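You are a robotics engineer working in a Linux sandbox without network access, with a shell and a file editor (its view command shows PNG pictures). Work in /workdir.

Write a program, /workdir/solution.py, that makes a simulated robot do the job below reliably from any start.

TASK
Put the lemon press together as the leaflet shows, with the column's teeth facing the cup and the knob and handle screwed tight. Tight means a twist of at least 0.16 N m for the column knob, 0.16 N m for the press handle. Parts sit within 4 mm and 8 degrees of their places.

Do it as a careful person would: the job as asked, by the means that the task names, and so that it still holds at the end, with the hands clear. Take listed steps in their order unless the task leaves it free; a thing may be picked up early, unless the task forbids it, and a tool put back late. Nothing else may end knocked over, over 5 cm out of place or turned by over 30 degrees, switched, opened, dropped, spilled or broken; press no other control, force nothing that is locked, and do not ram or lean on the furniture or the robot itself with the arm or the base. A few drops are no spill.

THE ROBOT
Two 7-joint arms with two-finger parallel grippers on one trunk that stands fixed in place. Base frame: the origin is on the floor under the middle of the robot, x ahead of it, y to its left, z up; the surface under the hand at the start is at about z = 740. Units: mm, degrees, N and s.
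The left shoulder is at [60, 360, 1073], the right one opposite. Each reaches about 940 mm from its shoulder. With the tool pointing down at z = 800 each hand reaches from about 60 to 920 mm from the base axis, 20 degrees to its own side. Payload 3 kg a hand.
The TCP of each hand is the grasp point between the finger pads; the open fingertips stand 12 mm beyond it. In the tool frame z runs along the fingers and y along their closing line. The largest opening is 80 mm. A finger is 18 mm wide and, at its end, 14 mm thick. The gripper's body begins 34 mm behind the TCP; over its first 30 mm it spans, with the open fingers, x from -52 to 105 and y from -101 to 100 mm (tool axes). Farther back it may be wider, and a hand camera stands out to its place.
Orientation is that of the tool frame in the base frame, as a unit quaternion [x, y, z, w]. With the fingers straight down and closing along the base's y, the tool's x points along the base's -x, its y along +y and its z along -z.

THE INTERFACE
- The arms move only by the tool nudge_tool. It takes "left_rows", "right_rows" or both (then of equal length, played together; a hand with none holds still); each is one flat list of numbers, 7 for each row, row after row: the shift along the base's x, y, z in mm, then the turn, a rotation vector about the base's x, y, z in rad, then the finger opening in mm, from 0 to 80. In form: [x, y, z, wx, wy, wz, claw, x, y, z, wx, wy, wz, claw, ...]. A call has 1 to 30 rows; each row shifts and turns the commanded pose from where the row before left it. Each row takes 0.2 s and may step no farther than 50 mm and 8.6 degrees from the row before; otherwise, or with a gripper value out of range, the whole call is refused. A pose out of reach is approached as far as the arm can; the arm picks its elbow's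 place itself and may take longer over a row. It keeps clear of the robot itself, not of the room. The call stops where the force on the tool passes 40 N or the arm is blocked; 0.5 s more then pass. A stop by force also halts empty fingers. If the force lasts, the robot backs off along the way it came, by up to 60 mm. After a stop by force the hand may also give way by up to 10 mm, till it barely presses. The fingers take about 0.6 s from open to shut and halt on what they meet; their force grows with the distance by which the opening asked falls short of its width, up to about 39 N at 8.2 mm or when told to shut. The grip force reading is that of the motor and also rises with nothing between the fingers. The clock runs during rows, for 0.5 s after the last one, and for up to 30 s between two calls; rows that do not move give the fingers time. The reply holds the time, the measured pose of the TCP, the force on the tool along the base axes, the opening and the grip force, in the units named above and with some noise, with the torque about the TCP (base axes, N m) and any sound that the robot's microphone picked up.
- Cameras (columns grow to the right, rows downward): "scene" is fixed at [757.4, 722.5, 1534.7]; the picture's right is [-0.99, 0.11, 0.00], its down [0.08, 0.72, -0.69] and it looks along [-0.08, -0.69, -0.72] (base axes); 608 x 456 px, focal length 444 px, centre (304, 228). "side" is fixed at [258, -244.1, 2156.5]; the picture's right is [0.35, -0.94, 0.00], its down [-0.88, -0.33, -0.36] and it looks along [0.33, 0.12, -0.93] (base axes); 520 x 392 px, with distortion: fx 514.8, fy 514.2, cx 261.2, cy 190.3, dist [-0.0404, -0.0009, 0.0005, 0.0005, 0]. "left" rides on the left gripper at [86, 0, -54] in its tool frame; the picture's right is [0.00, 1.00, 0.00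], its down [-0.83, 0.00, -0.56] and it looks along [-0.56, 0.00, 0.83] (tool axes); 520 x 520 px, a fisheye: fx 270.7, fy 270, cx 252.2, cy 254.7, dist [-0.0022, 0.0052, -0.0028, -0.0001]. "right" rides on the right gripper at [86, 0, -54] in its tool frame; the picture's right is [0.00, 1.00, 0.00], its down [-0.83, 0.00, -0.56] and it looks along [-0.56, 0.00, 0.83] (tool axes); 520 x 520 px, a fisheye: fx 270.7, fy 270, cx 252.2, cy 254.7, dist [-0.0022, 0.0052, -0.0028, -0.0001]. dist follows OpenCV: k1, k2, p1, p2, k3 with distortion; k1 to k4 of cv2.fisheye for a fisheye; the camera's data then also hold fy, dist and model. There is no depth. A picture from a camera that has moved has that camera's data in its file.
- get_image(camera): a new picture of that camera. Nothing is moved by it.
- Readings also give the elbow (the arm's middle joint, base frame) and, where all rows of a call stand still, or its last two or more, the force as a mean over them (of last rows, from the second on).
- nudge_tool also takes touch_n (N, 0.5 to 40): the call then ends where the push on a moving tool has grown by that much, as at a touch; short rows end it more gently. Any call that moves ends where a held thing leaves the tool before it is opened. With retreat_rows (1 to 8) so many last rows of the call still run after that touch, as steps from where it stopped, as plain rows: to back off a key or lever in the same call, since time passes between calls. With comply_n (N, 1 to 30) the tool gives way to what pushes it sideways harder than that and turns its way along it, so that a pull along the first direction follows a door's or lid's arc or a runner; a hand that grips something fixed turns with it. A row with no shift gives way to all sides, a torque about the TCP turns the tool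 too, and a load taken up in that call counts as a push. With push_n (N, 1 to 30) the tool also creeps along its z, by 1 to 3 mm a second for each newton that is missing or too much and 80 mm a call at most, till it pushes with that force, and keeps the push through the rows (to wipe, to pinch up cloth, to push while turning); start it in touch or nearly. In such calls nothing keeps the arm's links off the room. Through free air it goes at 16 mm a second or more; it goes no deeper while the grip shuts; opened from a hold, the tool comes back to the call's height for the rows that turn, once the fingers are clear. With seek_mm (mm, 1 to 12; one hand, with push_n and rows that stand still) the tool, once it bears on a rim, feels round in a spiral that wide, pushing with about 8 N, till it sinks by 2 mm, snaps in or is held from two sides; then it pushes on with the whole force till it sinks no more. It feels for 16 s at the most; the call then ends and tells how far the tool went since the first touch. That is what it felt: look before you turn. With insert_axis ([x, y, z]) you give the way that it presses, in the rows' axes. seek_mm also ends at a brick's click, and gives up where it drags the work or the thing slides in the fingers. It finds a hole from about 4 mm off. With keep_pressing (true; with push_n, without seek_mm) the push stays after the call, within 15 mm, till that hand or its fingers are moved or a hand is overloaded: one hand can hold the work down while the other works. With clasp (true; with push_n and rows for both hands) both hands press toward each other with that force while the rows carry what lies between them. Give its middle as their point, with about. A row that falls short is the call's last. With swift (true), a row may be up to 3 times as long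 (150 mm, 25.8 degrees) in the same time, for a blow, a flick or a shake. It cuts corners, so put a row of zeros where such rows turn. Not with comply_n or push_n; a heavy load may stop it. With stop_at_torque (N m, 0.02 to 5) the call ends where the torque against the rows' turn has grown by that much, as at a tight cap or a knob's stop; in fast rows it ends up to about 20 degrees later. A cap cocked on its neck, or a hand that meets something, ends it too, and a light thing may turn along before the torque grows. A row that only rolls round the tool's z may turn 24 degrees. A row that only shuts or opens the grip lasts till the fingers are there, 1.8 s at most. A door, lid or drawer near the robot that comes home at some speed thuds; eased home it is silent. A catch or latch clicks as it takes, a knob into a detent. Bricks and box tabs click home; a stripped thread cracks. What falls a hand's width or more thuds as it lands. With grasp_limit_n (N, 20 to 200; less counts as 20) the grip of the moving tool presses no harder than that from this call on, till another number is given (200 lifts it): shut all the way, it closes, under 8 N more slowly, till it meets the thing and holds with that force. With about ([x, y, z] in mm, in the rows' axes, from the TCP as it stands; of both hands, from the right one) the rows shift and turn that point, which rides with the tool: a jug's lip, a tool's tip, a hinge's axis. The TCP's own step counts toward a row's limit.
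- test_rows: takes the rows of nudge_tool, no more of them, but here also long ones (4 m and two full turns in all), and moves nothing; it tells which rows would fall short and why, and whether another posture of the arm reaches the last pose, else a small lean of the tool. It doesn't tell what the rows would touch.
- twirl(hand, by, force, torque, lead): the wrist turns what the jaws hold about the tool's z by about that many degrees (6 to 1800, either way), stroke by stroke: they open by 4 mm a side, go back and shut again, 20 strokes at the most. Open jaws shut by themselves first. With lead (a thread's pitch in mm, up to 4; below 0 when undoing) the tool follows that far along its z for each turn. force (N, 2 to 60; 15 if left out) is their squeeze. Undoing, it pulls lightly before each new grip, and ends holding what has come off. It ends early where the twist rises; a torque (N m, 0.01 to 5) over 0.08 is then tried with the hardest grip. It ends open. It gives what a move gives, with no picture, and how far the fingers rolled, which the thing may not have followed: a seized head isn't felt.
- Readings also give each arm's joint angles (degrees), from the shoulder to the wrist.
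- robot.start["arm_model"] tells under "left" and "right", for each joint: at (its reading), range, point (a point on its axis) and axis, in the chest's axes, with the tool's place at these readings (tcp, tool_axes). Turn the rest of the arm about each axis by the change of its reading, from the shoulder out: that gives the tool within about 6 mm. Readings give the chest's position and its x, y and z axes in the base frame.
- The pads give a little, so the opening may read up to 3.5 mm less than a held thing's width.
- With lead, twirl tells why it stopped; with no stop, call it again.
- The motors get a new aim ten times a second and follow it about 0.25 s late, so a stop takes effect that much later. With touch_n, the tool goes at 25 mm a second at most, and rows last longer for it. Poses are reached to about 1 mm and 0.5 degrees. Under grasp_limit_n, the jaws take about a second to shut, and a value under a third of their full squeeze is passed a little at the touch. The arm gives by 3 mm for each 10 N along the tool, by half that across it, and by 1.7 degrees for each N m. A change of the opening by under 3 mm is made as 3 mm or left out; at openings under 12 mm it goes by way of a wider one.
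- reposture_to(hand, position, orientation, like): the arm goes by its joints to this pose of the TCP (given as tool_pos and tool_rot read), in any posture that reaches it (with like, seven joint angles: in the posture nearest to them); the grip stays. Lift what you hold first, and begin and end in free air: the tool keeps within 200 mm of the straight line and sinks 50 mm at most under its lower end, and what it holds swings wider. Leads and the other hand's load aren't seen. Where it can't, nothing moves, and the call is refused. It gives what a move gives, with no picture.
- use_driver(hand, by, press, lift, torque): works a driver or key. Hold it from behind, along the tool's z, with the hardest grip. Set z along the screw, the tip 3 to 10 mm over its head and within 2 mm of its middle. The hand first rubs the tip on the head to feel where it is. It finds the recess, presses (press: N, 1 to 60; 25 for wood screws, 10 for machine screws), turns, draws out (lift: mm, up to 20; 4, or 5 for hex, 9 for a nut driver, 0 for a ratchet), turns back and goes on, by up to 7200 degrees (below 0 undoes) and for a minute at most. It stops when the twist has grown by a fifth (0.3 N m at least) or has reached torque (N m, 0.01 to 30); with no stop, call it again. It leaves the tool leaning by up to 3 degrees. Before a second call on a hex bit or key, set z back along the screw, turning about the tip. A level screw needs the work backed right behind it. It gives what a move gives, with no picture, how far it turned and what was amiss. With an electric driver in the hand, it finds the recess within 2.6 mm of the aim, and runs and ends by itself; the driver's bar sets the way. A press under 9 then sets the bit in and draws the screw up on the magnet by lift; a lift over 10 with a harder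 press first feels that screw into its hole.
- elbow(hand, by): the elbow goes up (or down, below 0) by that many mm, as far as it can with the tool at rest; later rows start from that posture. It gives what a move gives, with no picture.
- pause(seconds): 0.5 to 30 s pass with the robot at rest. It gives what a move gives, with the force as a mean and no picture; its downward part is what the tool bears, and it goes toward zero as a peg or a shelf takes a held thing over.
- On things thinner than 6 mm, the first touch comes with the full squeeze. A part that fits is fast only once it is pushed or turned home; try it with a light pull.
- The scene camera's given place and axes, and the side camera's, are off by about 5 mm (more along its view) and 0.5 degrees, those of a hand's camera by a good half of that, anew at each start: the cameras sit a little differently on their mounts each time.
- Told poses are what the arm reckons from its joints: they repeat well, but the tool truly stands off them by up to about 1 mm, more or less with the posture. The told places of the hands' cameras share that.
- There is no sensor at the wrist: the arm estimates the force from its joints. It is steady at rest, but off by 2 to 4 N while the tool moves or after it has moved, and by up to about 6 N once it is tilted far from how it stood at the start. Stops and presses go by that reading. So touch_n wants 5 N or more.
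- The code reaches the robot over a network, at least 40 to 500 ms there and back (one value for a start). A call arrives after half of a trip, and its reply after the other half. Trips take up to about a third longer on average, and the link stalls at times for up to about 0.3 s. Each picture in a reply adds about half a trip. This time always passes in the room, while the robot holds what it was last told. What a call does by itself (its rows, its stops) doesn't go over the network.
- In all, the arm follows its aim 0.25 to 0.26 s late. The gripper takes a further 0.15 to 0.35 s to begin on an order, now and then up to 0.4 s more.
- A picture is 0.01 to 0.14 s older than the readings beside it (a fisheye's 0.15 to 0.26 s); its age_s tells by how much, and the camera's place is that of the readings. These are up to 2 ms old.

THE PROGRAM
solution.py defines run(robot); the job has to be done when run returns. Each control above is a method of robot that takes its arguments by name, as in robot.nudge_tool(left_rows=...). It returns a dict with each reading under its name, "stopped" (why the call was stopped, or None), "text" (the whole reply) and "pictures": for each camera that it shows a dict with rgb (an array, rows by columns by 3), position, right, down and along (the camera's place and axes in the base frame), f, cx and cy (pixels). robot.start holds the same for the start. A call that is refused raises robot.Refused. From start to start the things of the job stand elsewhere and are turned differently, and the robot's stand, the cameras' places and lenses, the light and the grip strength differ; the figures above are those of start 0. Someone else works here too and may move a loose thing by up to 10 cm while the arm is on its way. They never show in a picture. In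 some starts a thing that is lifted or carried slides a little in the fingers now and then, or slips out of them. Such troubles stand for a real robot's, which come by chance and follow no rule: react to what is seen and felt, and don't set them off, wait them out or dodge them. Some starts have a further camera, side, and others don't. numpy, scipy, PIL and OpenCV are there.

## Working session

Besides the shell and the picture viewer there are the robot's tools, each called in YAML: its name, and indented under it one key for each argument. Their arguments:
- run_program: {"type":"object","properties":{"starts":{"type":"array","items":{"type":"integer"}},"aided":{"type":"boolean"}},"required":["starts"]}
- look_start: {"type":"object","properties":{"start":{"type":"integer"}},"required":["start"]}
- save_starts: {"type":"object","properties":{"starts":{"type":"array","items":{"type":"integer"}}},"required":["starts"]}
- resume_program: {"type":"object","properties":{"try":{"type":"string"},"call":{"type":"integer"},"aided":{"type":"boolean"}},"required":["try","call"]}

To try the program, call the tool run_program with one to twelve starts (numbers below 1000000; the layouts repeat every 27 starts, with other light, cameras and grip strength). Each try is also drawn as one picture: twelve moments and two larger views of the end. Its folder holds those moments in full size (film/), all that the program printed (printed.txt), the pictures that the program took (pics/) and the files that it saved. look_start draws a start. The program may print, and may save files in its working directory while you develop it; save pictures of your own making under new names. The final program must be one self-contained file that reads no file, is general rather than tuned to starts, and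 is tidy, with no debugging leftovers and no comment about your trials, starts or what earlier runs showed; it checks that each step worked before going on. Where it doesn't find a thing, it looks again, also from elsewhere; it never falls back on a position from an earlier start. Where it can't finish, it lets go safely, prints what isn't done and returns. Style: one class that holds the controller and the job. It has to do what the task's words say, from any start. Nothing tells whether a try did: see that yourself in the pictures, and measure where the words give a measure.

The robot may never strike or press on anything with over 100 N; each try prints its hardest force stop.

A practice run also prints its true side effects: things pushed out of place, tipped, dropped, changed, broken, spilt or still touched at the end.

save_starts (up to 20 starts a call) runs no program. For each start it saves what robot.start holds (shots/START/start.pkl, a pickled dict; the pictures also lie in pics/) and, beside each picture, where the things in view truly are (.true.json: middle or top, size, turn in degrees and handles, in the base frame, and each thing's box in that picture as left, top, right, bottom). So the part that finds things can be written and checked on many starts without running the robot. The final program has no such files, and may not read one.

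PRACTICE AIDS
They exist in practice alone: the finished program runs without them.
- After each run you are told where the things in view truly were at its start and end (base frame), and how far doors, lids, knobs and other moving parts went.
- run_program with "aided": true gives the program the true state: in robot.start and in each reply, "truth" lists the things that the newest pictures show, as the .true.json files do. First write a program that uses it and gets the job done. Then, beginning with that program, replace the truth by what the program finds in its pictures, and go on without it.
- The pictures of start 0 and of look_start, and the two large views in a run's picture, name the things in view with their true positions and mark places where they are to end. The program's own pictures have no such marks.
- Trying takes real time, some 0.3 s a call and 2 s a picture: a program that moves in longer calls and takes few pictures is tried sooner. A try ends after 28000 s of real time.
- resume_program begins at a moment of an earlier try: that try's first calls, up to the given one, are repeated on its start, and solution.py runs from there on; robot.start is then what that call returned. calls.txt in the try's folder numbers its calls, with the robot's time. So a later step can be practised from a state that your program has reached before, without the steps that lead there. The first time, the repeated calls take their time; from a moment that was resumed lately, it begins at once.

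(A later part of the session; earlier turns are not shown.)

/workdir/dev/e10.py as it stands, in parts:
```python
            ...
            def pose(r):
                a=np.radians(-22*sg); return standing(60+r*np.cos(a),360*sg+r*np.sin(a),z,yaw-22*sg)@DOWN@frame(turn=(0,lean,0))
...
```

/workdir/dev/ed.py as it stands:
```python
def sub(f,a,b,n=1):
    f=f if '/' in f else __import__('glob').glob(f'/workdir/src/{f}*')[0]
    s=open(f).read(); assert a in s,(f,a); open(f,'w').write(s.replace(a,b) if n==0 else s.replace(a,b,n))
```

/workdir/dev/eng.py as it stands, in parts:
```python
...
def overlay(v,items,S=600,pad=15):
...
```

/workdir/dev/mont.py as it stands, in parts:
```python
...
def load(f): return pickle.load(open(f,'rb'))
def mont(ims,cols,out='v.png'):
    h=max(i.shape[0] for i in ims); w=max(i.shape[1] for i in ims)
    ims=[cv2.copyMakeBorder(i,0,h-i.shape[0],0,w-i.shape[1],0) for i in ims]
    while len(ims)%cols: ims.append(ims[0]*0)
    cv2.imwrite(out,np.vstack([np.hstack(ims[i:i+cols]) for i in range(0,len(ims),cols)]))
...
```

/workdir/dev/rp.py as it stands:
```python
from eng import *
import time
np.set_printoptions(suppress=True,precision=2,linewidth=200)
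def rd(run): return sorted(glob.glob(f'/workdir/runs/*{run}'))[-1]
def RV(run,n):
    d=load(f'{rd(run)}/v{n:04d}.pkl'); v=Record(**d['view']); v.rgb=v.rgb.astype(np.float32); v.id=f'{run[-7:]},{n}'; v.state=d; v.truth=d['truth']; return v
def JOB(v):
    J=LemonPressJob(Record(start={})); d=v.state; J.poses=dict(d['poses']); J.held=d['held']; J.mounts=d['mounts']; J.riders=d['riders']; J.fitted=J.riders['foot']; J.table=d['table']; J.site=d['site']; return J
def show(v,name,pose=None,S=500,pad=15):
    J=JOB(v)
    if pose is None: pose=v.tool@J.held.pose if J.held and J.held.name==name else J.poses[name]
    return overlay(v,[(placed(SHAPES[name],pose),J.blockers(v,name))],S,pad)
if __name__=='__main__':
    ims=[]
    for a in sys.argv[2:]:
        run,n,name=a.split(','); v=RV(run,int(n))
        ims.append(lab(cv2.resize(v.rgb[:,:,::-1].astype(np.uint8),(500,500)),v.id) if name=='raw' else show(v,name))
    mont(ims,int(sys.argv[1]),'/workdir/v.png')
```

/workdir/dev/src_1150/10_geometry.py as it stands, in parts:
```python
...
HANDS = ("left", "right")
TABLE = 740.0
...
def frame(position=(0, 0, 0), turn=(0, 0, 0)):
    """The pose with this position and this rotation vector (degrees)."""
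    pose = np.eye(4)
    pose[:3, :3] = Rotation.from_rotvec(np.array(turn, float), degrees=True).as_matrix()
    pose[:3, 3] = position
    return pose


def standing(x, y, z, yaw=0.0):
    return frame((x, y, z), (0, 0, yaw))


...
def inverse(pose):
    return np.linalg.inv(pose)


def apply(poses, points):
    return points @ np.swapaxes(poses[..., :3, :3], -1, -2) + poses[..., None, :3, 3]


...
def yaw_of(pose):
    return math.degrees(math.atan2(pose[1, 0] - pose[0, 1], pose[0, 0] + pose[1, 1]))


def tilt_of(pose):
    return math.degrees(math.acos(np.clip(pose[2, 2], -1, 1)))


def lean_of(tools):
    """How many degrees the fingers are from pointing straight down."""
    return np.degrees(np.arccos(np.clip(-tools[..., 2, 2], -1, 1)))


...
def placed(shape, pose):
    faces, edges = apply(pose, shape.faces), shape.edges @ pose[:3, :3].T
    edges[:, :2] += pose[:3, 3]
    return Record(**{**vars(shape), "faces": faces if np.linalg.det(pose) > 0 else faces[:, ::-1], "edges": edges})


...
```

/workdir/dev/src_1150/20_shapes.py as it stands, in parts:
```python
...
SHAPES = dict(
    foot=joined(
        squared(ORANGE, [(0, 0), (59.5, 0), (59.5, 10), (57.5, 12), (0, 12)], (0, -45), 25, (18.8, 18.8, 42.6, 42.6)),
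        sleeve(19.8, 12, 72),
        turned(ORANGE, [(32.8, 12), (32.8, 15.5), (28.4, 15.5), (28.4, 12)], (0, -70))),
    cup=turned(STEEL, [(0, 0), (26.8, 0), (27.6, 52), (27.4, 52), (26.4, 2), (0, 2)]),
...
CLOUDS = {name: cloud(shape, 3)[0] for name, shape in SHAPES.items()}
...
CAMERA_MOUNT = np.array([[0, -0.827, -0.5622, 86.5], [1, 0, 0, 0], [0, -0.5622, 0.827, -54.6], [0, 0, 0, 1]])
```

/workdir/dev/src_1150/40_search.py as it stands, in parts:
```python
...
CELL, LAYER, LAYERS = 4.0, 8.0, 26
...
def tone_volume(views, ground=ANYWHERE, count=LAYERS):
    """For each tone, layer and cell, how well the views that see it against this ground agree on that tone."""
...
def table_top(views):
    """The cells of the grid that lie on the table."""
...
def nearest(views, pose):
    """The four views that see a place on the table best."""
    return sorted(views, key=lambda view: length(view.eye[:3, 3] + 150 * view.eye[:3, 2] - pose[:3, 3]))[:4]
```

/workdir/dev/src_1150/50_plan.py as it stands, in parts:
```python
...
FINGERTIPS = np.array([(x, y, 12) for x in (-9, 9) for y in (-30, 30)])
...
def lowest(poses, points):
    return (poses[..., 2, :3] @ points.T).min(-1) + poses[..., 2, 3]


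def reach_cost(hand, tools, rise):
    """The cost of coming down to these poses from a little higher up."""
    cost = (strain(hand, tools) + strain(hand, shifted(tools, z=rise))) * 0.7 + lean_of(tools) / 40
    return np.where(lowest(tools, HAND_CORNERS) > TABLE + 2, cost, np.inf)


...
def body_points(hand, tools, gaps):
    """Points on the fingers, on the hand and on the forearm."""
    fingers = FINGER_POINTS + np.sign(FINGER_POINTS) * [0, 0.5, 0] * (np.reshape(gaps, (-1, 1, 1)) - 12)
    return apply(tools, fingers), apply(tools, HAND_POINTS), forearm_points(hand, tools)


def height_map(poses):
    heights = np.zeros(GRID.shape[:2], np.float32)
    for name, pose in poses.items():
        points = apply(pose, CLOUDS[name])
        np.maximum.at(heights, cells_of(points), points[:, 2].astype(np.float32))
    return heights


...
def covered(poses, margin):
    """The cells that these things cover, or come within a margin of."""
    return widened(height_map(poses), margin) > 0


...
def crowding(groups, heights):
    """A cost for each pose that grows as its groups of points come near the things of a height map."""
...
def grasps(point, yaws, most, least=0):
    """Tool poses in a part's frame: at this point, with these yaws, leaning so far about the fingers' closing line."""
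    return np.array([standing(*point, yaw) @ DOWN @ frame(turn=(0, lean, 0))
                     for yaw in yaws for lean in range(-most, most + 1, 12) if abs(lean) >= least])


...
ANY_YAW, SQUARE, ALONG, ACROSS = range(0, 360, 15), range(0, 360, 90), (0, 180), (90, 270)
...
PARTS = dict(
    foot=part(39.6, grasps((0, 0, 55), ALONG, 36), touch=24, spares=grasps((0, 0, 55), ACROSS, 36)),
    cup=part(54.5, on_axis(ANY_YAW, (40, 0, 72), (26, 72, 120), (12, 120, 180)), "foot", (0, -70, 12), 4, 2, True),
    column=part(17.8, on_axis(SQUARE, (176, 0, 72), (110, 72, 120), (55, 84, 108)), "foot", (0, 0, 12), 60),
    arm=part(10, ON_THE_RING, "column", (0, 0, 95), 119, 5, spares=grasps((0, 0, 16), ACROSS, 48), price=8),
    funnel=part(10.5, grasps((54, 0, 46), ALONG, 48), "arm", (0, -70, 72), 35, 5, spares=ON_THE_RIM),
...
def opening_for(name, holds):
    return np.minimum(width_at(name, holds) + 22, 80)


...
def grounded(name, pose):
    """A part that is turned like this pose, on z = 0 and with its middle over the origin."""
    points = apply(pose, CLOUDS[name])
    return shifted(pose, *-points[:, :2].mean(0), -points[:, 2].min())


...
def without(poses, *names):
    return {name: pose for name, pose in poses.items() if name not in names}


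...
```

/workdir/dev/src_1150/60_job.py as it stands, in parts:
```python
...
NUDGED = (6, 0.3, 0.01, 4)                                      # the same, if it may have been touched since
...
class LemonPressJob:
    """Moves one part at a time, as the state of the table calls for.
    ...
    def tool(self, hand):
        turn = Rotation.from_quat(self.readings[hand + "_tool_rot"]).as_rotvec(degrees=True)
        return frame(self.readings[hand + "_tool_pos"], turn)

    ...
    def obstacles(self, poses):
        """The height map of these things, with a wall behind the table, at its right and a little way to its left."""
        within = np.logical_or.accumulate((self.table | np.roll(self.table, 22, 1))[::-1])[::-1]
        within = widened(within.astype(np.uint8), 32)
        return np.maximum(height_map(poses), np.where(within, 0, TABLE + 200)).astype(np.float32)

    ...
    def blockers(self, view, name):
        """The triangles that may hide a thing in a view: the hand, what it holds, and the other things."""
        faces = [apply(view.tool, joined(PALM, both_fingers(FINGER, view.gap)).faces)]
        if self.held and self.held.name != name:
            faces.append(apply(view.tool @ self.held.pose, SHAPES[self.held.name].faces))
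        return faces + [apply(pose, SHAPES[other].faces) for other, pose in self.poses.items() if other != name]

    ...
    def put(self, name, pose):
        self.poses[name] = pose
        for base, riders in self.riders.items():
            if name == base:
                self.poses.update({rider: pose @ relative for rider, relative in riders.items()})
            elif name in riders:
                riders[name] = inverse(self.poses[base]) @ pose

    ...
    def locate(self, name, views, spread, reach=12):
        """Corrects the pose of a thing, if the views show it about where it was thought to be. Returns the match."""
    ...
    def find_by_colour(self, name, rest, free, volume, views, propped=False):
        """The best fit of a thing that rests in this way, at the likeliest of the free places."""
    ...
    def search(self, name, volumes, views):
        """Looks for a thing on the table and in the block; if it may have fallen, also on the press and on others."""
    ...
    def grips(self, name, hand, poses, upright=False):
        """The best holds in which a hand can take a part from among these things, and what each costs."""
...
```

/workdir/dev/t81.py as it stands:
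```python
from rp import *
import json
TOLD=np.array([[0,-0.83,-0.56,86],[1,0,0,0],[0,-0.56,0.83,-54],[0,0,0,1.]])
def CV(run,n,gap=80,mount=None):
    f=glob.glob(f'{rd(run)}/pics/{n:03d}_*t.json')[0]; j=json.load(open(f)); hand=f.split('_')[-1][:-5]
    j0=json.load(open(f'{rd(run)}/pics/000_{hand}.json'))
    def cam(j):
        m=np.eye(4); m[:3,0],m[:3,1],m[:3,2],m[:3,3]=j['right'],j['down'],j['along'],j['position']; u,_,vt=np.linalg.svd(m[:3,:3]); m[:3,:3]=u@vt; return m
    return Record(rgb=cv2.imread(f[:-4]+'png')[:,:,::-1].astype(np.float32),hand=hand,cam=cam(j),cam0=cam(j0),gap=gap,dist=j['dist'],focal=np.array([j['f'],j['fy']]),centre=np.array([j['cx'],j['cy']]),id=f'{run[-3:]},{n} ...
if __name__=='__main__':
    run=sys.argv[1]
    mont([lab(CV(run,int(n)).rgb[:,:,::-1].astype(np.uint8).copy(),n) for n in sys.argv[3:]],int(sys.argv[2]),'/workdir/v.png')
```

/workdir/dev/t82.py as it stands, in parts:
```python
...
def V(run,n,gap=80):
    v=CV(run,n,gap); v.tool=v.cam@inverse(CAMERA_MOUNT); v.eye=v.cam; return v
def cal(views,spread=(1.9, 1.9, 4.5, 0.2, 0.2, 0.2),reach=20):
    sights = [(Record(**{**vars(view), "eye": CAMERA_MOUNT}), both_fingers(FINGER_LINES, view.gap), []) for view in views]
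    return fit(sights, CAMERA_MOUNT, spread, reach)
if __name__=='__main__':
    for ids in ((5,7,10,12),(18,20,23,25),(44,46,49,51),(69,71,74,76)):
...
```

View /workdir/v2.png

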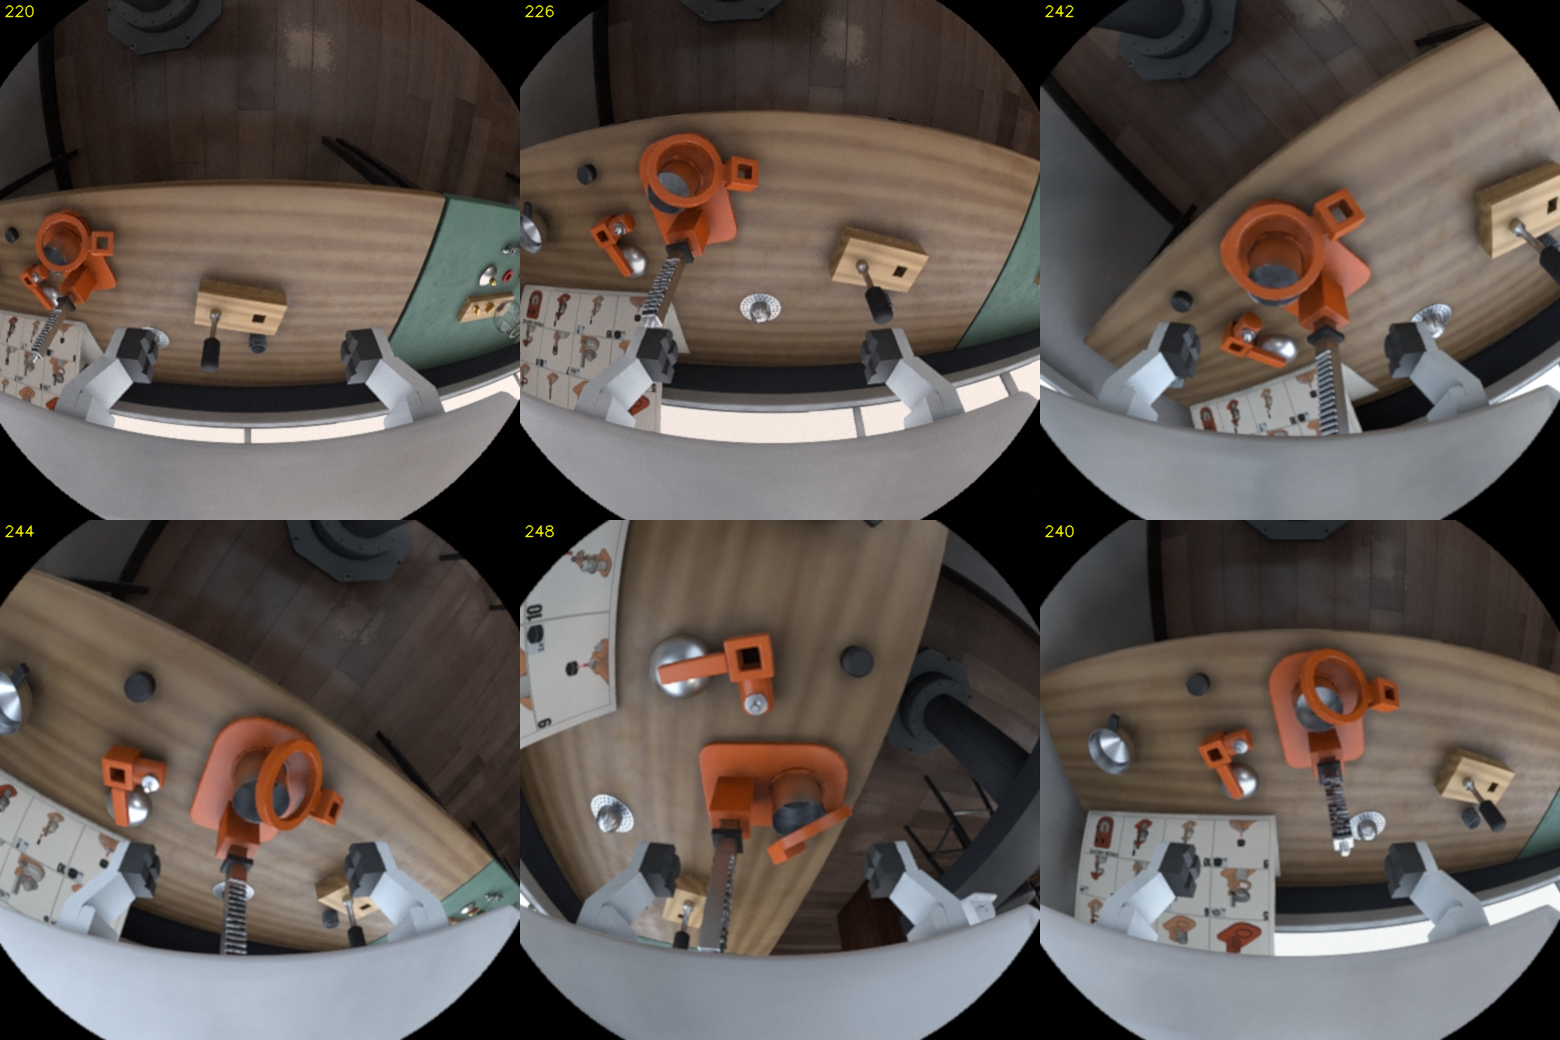

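View /workdir/v.png

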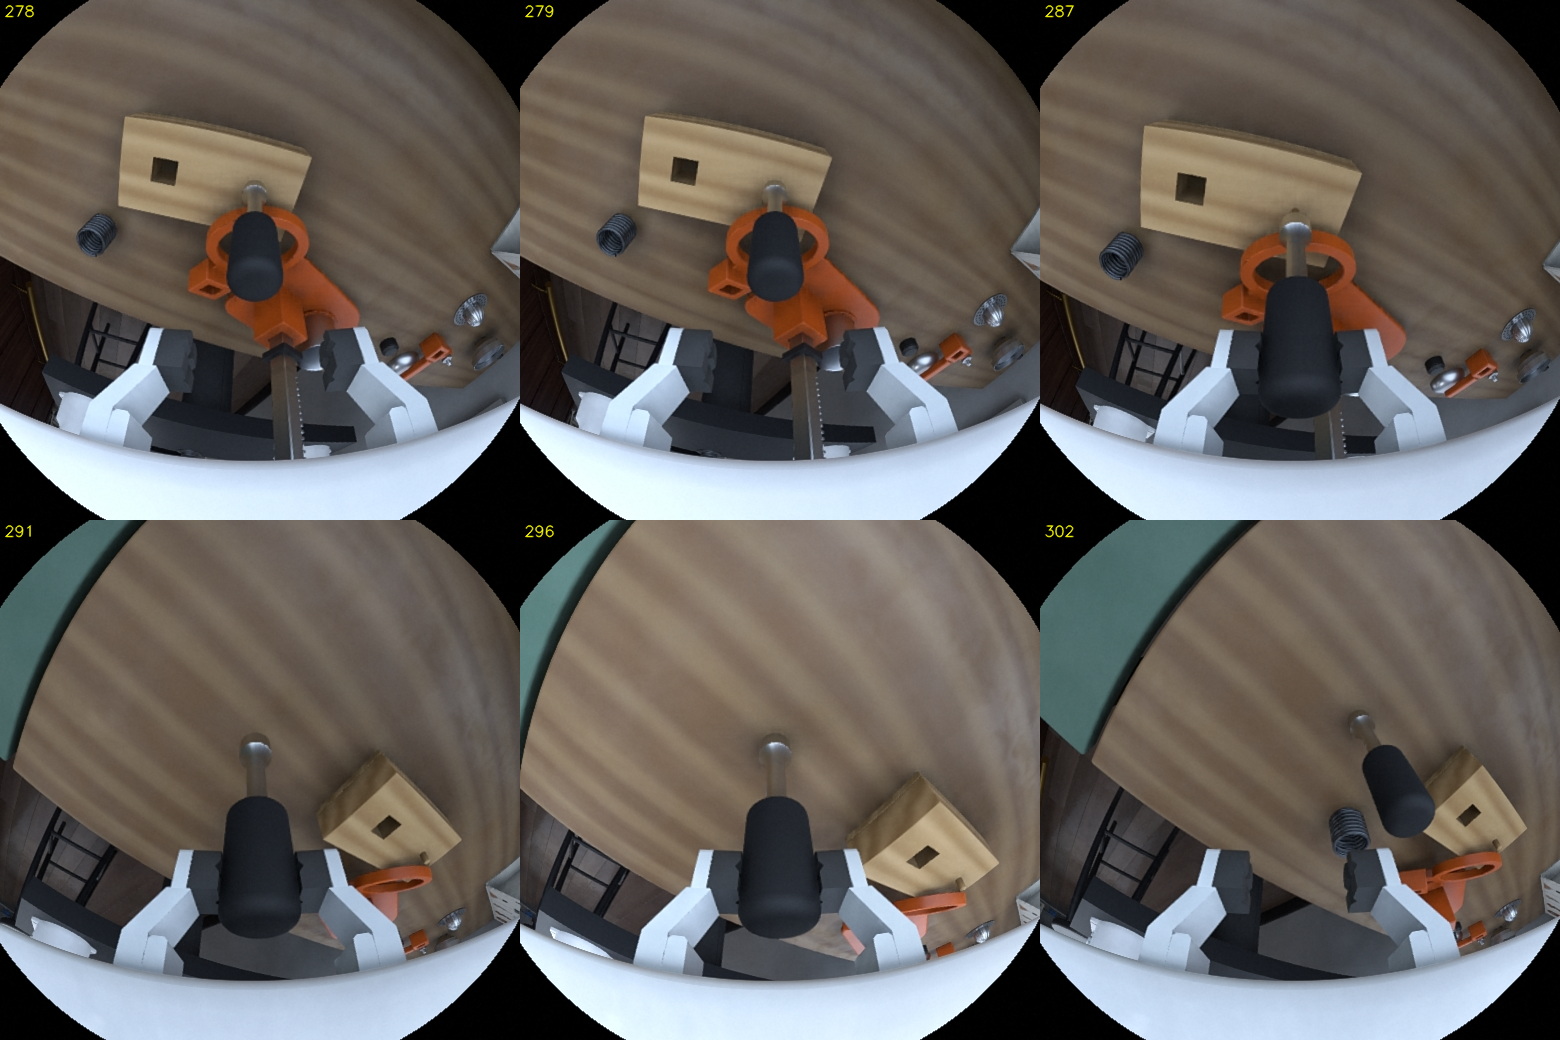

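```bash
cd /workdir/dev; python3 - <<'EOF'
from ed import sub
sub('60','(1.9, 1.9, 4.5, 0.2, 0.2, 0.2), 20)','(4, 4, 7, 0.2, 0.2, 0.2), 45)')
EOF
cat > t84.py <<'EOF'
from t82 import *
def ids_of(run,lo=0,hi=9999): return sorted({int(os.path.basename(f).split('_')[0]) for f in glob.glob(f'{rd(run)}/pics/*t.png')}&set(range(lo,hi+1)))
def mounts(run):
    M={}
    for hand in HANDS:
        ids=sorted(int(os.path.basename(f).split('_')[0]) for f in glob.glob(f'{rd(run)}/pics/*_{hand}.png'))[1:5]
        M[hand]=inverse(cal([V(run,n,g) for n,g in zip(ids,(80,20,50,80))],(4,4,7,.2,.2,.2),45).motion)@CAMERA_MOUNT
    return M
def survey_views(run,ids,M):
    out=[]
    for n,g in zip(ids,(80,20,50,80)*2+(80,)*3):
        v=V(run,n,g); v.eye=v.tool@M[v.hand]; out.append(v)
    return out
def TP(n,x,y,yaw,z=740): return standing(x,y,z,yaw)@frame((*OFF.get(n,(0,0)),0))
def state(run,ids,known,fitted):
    M=mounts(run); vs=survey_views(run,ids,M); J=LemonPressJob(Record(start={})); J.mounts=M; J.table=table_top(vs[:8]); J.failures=[Record(name='',hand='')]; J.reaches=lambda *a:True
    J.riders['block'].pop('column')
    if 'handle' in known: J.riders['block'].pop('handle')
    for n in fitted: J.fitted[n]=PARTS[n].seat
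    for n,p in known.items(): J.put(n,TP(n,*p))
    for n in known: J.locate(n,nearest(vs,J.poses[n]),NUDGED,18)
    vol=tone_volume(vs[:8]),tone_volume(vs[:8],J.table)
    for n in ('leaflet',): J.search(n,vol,vs)
    J.site=J.poses['foot']; del J.reaches; pickle.dump((vars(J),vs,vol),open(f'/tmp/{run}_{ids[0]}.pkl','wb'))
def get(run,n):
    d,vs,vol=pickle.load(open(f'/tmp/{run}_{n}.pkl','rb')); J=LemonPressJob(Record(start={})); vars(J).update(d); J.reaches=lambda *a:True; return J,vs,vol
if __name__=='__main__':
    k=dict(foot=(656,15,-80),block=(765,312,-102),funnel=(678,-299,152),strainer=(883,117,0),spring=(866,346,0),head=(745,-109,109),knob=(610,-147,0))
    for lo,hi in ((220,248),(253,280),(286,315)): state('058_start193',ids_of('058_start193',lo,hi),k,('cup','column'))
    k=dict(foot=(664,68,-20),block=(788,234,-80),funnel=(723,-384,-80),strainer=(773,-224,0),spring=(682,326,0),head=(641,-209,-97),knob=(652,-113,0),handle=(755,400,0))
    for lo,hi in ((309,332),(337,360)): state('058_start191',ids_of('058_start191',lo,hi),k,('cup','column'))
EOF
export OMP_NUM_THREADS=1; python3 t84.py; python3 - <<'EOF'
from t84 import *
print(ids_of('058_start189',690,870))
EOF
python3 t81.py 058_start189 4 $(python3 -c "
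from t84 import *
a=ids_of('058_start189',700,900); print(*a[:5],*[n for n in a if 825<n<870][:7])")
```

```text
[775, 777, 779, 781, 783, 789, 790, 802, 807, 811, 817, 819, 825, 826, 838, 843, 847, 854, 856, 861, 862, 870]
```

```bash
cd /workdir/dev; export OMP_NUM_THREADS=1; python3 -c "
from t84 import *
print(ids_of('058_start189',280,1100))"; python3 t81.py 058_start189 4 775 777 779 781 783 854 856 861 
```

```text
[285, 287, 290, 292, 294, 300, 301, 306, 309, 311, 314, 324, 326, 329, 331, 333, 340, 341, 349, 353, 355, 358, 368, 370, 375, 377, 379, 385, 386, 392, 395, 397, 399, 582, 584, 586, 588, 590, 596, 597, 602, 606, 610, 616, 618, 625, 626, 633, 636, 638, 641, 645, 650, 775, 777, 779, 781, 783, 789, 790, 802, 807, 811, 817, 819, 825, 826, 838, 843, 847, 854, 856, 861, 862, 870, 874, 878, 884, 886, 892, 893, 901, 903, 905, 908, 917, 919, 921, 923, 925, 930, 931, 936, 939, 941, 943, 955, 957, 959, 962, 964, 970, 971, 979, 983, 985, 987]
```

View /workdir/v.png

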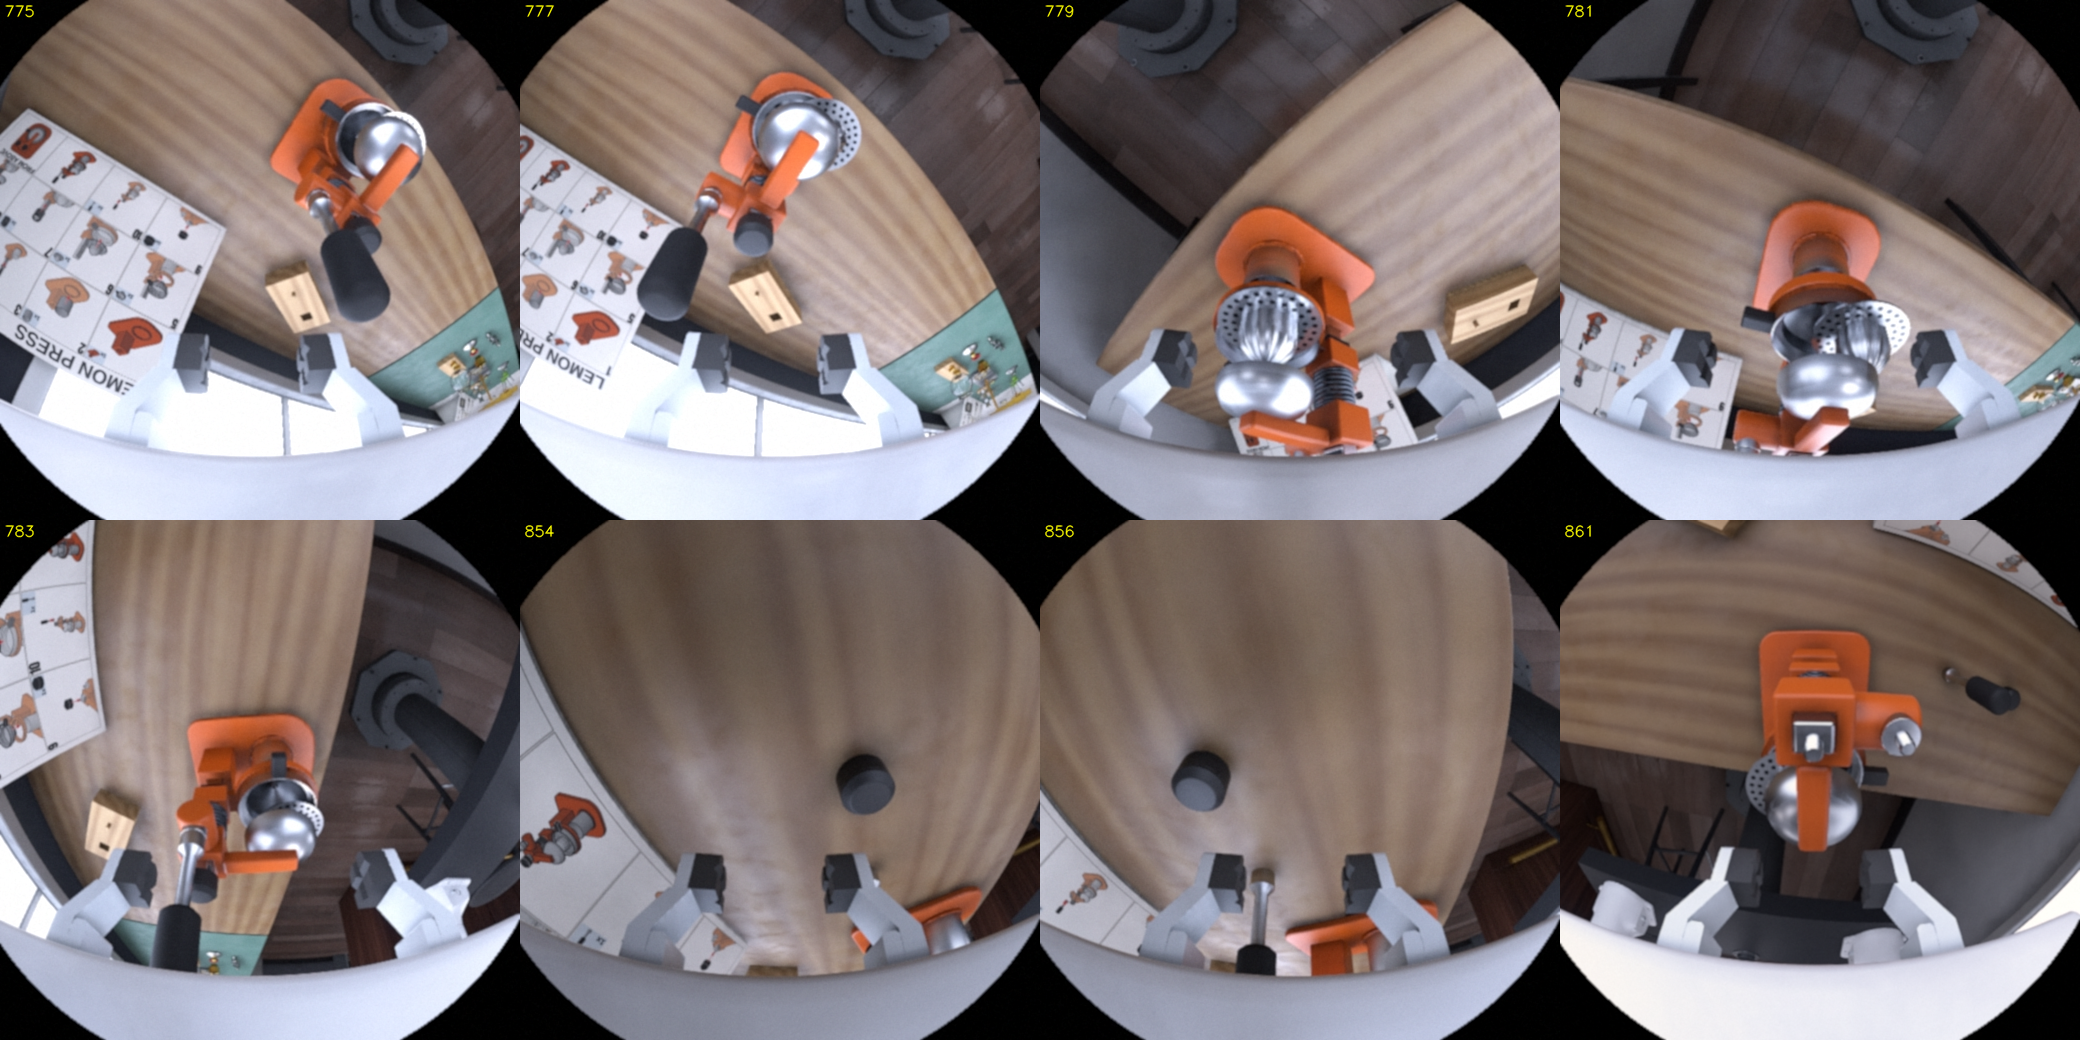

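```bash
cd /workdir/dev; export OMP_NUM_THREADS=1; cat > t85.py <<'EOF'
from t84 import *
J,vs,vol=get('058_start191',309)
t0=time.time(); J.search('arm',vol,vs); print(time.time()-t0)
p=J.poses['arm']; print(p,tilt_of(p)); pickle.dump(p,open('/tmp/arm191.pkl','wb'))
mont([overlay(v,[(placed(SHAPES['arm'],p),J.blockers(v,'arm'))],400) for v in nearest(vs,p)],4,'/workdir/v2.png')
for h in HANDS: print(h,J.grips('arm',h,J.poses)[1][:5])
EOF
python3 t85.py
```

```text
96.58822870254517
[[  0.26  -0.91  -0.32 686.57]
 [  0.92   0.33  -0.19 192.95]
 [  0.28  -0.24   0.93 751.1 ]
 [  0.     0.     0.     1.  ]] 22.03299578320663
left []
right []
```

```bash
cd /workdir/dev; export OMP_NUM_THREADS=1; cat > t86.py <<'EOF'
from t84 import *
J,vs,vol=get('058_start191',309); J.poses['arm']=p=pickle.load(open('/tmp/arm191.pkl','rb'))
def diag(J,name,H):
  poses=J.poses
  for hand in HANDS:
    picks=poses[name]@H
    lifts = np.maximum(TABLE + 2 - lowest(picks, FINGERTIPS), 0); picks[:,2,3]+=lifts
    rc=reach_cost(hand,picks,60)
    g=body_points(hand,picks,opening_for(name,H)); ob=J.obstacles(without(poses,name))
    cr=[crowding([x],ob) for x in g]; own=crowding(g[1:],height_map({name:poses[name]}))
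    tot=rc+sum(cr)+np.where(np.isinf(own),np.inf,0)
    print(hand,len(H),'reach ok',np.isfinite(rc).sum(),'fing',np.isfinite(cr[0]).sum(),'hand',np.isfinite(cr[1]).sum(),'arm',np.isfinite(cr[2]).sum(),'own',np.isfinite(own).sum())
    for i in np.argsort(tot)[:6]: print('  ',H[i,:3,3].round(),f'rel lean {lean_of(H[i]):.0f} lean {lean_of(picks[i]):.0f} ytilt {picks[i,2,1]:.2f} lift {lifts[i]:.1f} reach {rc[i]:.1f}',[float(c[i]) for c in cr],own[i])
if __name__=='__main__':
    diag(J,'arm',PARTS['arm'].holds)
    H=np.concatenate([standing(0, -70, 0, yaw) @ grasps((41, 0, 14), ACROSS, 60) for yaw in range(-225, 46, 15)]+[grasps((0,0,16),ACROSS,72)])
    diag(J,'arm',H)
EOF
python3 t86.py
```

```text
left 188 reach ok 152 fing 7 hand 22 arm 104 own 171
   [-36. -49.  14.] rel lean 24 lean 35 ytilt 0.37 lift 0.7 reach 2.0 [inf, inf, 0.0] inf
   [-36. -49.  14.] rel lean 12 lean 27 ytilt 0.37 lift 0.0 reach 0.7 [inf, inf, 0.0] 0.7
   [-36. -49.  14.] rel lean 0 lean 22 ytilt 0.37 lift 0.0 reach 0.6 [inf, inf, 0.0] 0.0
   [-36. -49.  14.] rel lean 12 lean 23 ytilt 0.37 lift 0.0 reach 0.6 [inf, inf, 0.7] 0.0
   [-36. -49.  14.] rel lean 24 lean 29 ytilt 0.37 lift 0.3 reach 0.7 [inf, inf, inf] 0.7
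   [-36. -49.  14.] rel lean 24 lean 29 ytilt -0.37 lift 0.3 reach inf [inf, inf, inf] 0.0
right 188 reach ok 58 fing 7 hand 22 arm 94 own 171
   [-36. -49.  14.] rel lean 24 lean 35 ytilt 0.37 lift 0.7 reach inf [inf, inf, 0.0] inf
   [-36. -49.  14.] rel lean 12 lean 27 ytilt 0.37 lift 0.0 reach 2.9 [inf, inf, 0.0] 0.7
   [-36. -49.  14.] rel lean 0 lean 22 ytilt 0.37 lift 0.0 reach 2.0 [inf, inf, 0.0] 0.0
   [-36. -49.  14.] rel lean 12 lean 23 ytilt 0.37 lift 0.0 reach 1.6 [inf, inf, 0.0] 0.0
   [-36. -49.  14.] rel lean 24 lean 29 ytilt 0.37 lift 0.3 reach 2.1 [inf, inf, 0.7] 0.7
   [-36. -49.  14.] rel lean 24 lean 29 ytilt -0.37 lift 0.3 reach 1.9 [inf, inf, 0.7] 0.0
left 444 reach ok 247 fing 50 hand 82 arm 304 own 313
   [ 29. -41.  14.] rel lean 36 lean 14 ytilt -0.03 lift 0.0 reach 0.4 [2.7, 0.0, 0.0] 0.0
   [ 29. -41.  14.] rel lean 36 lean 14 ytilt 0.03 lift 0.0 reach 0.4 [2.7, 0.0, 0.0] 0.7
   [ 29. -41.  14.] rel lean 24 lean 3 ytilt 0.03 lift 0.0 reach 0.1 [2.7, 0.0, 0.7] 0.0
   [ 29. -41.  14.] rel lean 24 lean 3 ytilt -0.03 lift 0.0 reach 0.1 [2.7, 0.0, 0.7] 0.0
   [ 29. -41.  14.] rel lean 48 lean 26 ytilt 0.03 lift 0.0 reach 1.0 [2.7, 0.0, 0.0] 0.7
   [ 36. -50.  14.] rel lean 36 lean 17 ytilt 0.12 lift 0.0 reach 0.5 [2.7, 0.0, 0.7] 0.0
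right 444 reach ok 90 fing 50 hand 82 arm 294 own 312
   [-29. -41.  14.] rel lean 60 lean 61 ytilt 0.37 lift 0.3 reach inf [inf, inf, 0.0] inf
   [-29. -41.  14.] rel lean 48 lean 50 ytilt 0.37 lift 1.1 reach inf [inf, inf, 0.0] inf
   [-29. -41.  14.] rel lean 36 lean 40 ytilt 0.37 lift 1.2 reach inf [inf, inf, 0.0] 2.7
   [-29. -41.  14.] rel lean 24 lean 31 ytilt 0.37 lift 0.8 reach inf [inf, inf, 0.0] 2.7
   [-29. -41.  14.] rel lean 12 lean 24 ytilt 0.37 lift 0.0 reach inf [inf, inf, 0.0] 0.7
   [-29. -41.  14.] rel lean 0 lean 22 ytilt 0.37 lift 0.0 reach 3.3 [inf, inf, 0.0] 0.0
```

View /workdir/v2.png

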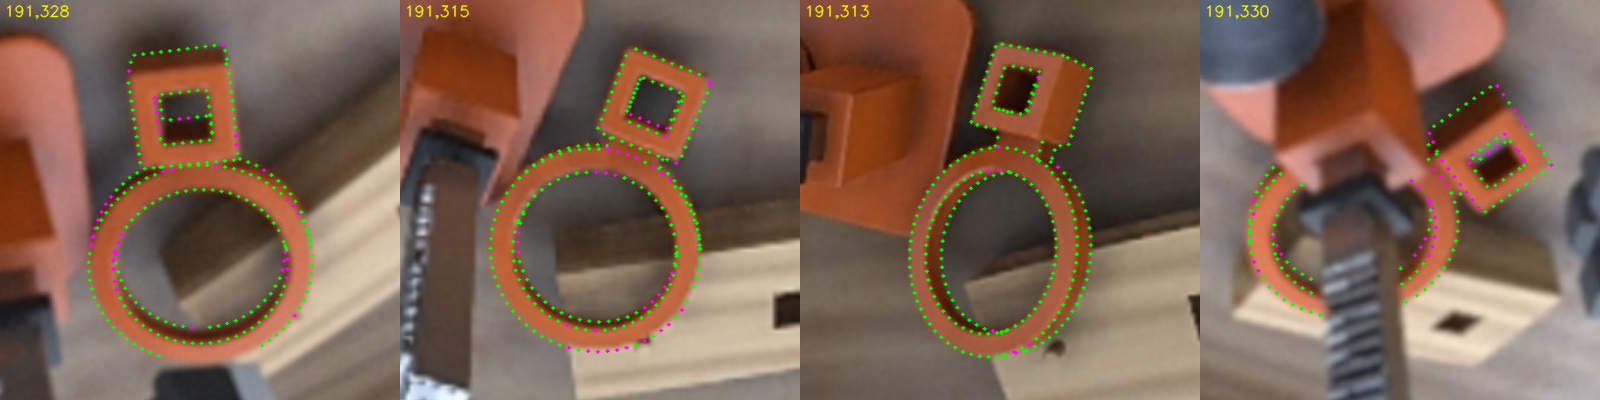

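```bash
cd /workdir/dev; export OMP_NUM_THREADS=1; cat > t87.py <<'EOF'
from t84 import *
for n in map(int,sys.argv[1:]):
  J,vs,vol=get('058_start193',n)
  own=covered({k:J.poses[k] for k in ('foot','head')},6)
  t0=time.time(); v3=tone_volume(vs,J.table&~own); v4=tone_volume(vs,J.table); print('vol',time.time()-t0)
  free=covered(without(J.poses,'leaflet'),110)
  hm=height_map(J.poses); above=(TABLE+np.arange(LAYERS)[:,None,None]*LAYER>hm+4)
  for lab_,V_ in (('v1',vol[1]),('v1 above',vol[1]*above),('v3',v3*above),('v4',v4*above)):
    for tx,ty in ((-20,0),(-35,0),(-35,20),(-35,-20),(-50,0)):
        t0=time.time(); rest=grounded('arm',frame(turn=(tx,ty,0)))
        r=J.find_by_colour('arm',rest,free,V_,vs,True)
        print(n,lab_,tx,ty,f'{r.match:.2f}',apply(r.pose,CLOUDS['arm']).mean(0).round(),r.pose[:3,2].round(2),f'yaw {yaw_of(r.pose):.0f} {time.time()-t0:.0f}s',flush=True)
EOF
python3 t87.py 220 > /tmp/a.txt & python3 t87.py 253 > /tmp/b.txt; wait; cat /tmp/a.txt /tmp/b.txt
```

```text
vol 10.374496459960938
220 v1 -20 0 0.26 [604.  21. 766.] [0.08 0.03 1.  ] yaw 22 2s
220 v1 -35 0 0.28 [611.  54. 782.] [0.16 0.51 0.84] yaw -22 2s
220 v1 -35 20 0.25 [ 686. -110.  785.] [ 0.18 -0.66  0.73] yaw -137 2s
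220 v1 -35 -20 0.24 [ 685. -116.  784.] [0.69 0.06 0.72] yaw -110 2s
220 v1 -50 0 0.26 [610.  85. 793.] [ 0.86 -0.19  0.48] yaw -105 2s
220 v1 above -20 0 0.23 [628.  74. 770.] [-0.3  -0.21  0.93] yaw 136 2s
220 v1 above -35 0 0.22 [646.  74. 782.] [-0.51 -0.29  0.81] yaw 119 2s
220 v1 above -35 20 0.23 [592.  76. 782.] [ 0.62 -0.16  0.77] yaw -66 2s
220 v1 above -35 -20 0.23 [ 685. -112.  783.] [0.65 0.24 0.72] yaw -96 2s
220 v1 above -50 0 0.26 [610.  85. 793.] [ 0.86 -0.19  0.48] yaw -105 2s
220 v3 -20 0 0.23 [666.  99. 770.] [-0.37  0.04  0.93] yaw 88 2s
220 v3 -35 0 0.44 [613.  57. 782.] [-0.24  0.44  0.86] yaw -9 2s
220 v3 -35 20 0.24 [602.  80. 785.] [ 0.73 -0.01  0.68] yaw -64 2s
220 v3 -35 -20 0.46 [613.  57. 782.] [-0.3   0.46  0.84] yaw -8 2s
220 v3 -50 0 0.28 [610.  69. 794.] [0.26 0.71 0.65] yaw -25 2s
220 v4 -20 0 0.23 [628.  74. 770.] [-0.3  -0.21  0.93] yaw 136 2s
220 v4 -35 0 0.23 [ 698. -106.  782.] [ 0.34 -0.58  0.74] yaw -154 2s
220 v4 -35 20 0.25 [ 686. -110.  784.] [ 0.16 -0.66  0.73] yaw -137 2s
220 v4 -35 -20 0.23 [622.  77. 786.] [ 0.71 -0.17  0.69] yaw -129 2s
220 v4 -50 0 0.26 [610.  85. 793.] [ 0.86 -0.19  0.48] yaw -105 2s
vol 7.5606067180633545
253 v1 -20 0 0.27 [607.  22. 768.] [-0.03  0.1   0.99] yaw 16 2s
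253 v1 -35 0 0.30 [611.  56. 782.] [0.18 0.53 0.83] yaw -23 2s
253 v1 -35 20 0.25 [ 686. -110.  785.] [ 0.21 -0.63  0.75] yaw -136 2s
253 v1 -35 -20 0.22 [ 677. -104.  784.] [0.76 0.02 0.65] yaw -115 2s
253 v1 -50 0 0.24 [611.  89. 793.] [ 0.86 -0.18  0.47] yaw -104 2s
253 v1 above -20 0 0.23 [628.  69. 768.] [-0.25 -0.28  0.93] yaw 137 2s
253 v1 above -35 0 0.22 [644.  73. 781.] [-0.53 -0.31  0.79] yaw 118 2s
253 v1 above -35 20 0.26 [603.  74. 785.] [ 0.74 -0.01  0.68] yaw -63 2s
253 v1 above -35 -20 0.24 [ 686. -116.  784.] [0.7  0.05 0.71] yaw -102 2s
253 v1 above -50 0 0.24 [611.  89. 793.] [ 0.86 -0.18  0.47] yaw -104 2s
253 v3 -20 0 0.25 [666.  99. 770.] [-0.37  0.1   0.93] yaw 88 2s
253 v3 -35 0 0.42 [614.  57. 782.] [-0.23  0.45  0.86] yaw -9 2s
253 v3 -35 20 0.29 [615.  58. 783.] [0.55 0.36 0.75] yaw -22 2s
253 v3 -35 -20 0.44 [613.  57. 782.] [-0.29  0.45  0.84] yaw -8 2s
253 v3 -50 0 0.29 [610.  70. 792.] [0.25 0.7  0.66] yaw -25 2s
253 v4 -20 0 0.22 [629.  74. 768.] [-0.3  -0.27  0.92] yaw 138 2s
253 v4 -35 0 0.22 [594.  58. 781.] [-0.1  -0.57  0.82] yaw 172 2s
253 v4 -35 20 0.27 [603.  66. 784.] [ 0.84 -0.15  0.53] yaw -67 2s
253 v4 -35 -20 0.22 [627. -27. 786.] [-0.57  0.07  0.82] yaw 58 2s
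253 v4 -50 0 0.24 [ 692. -101.  791.] [-0.06 -0.76  0.64] yaw 175 2s
```

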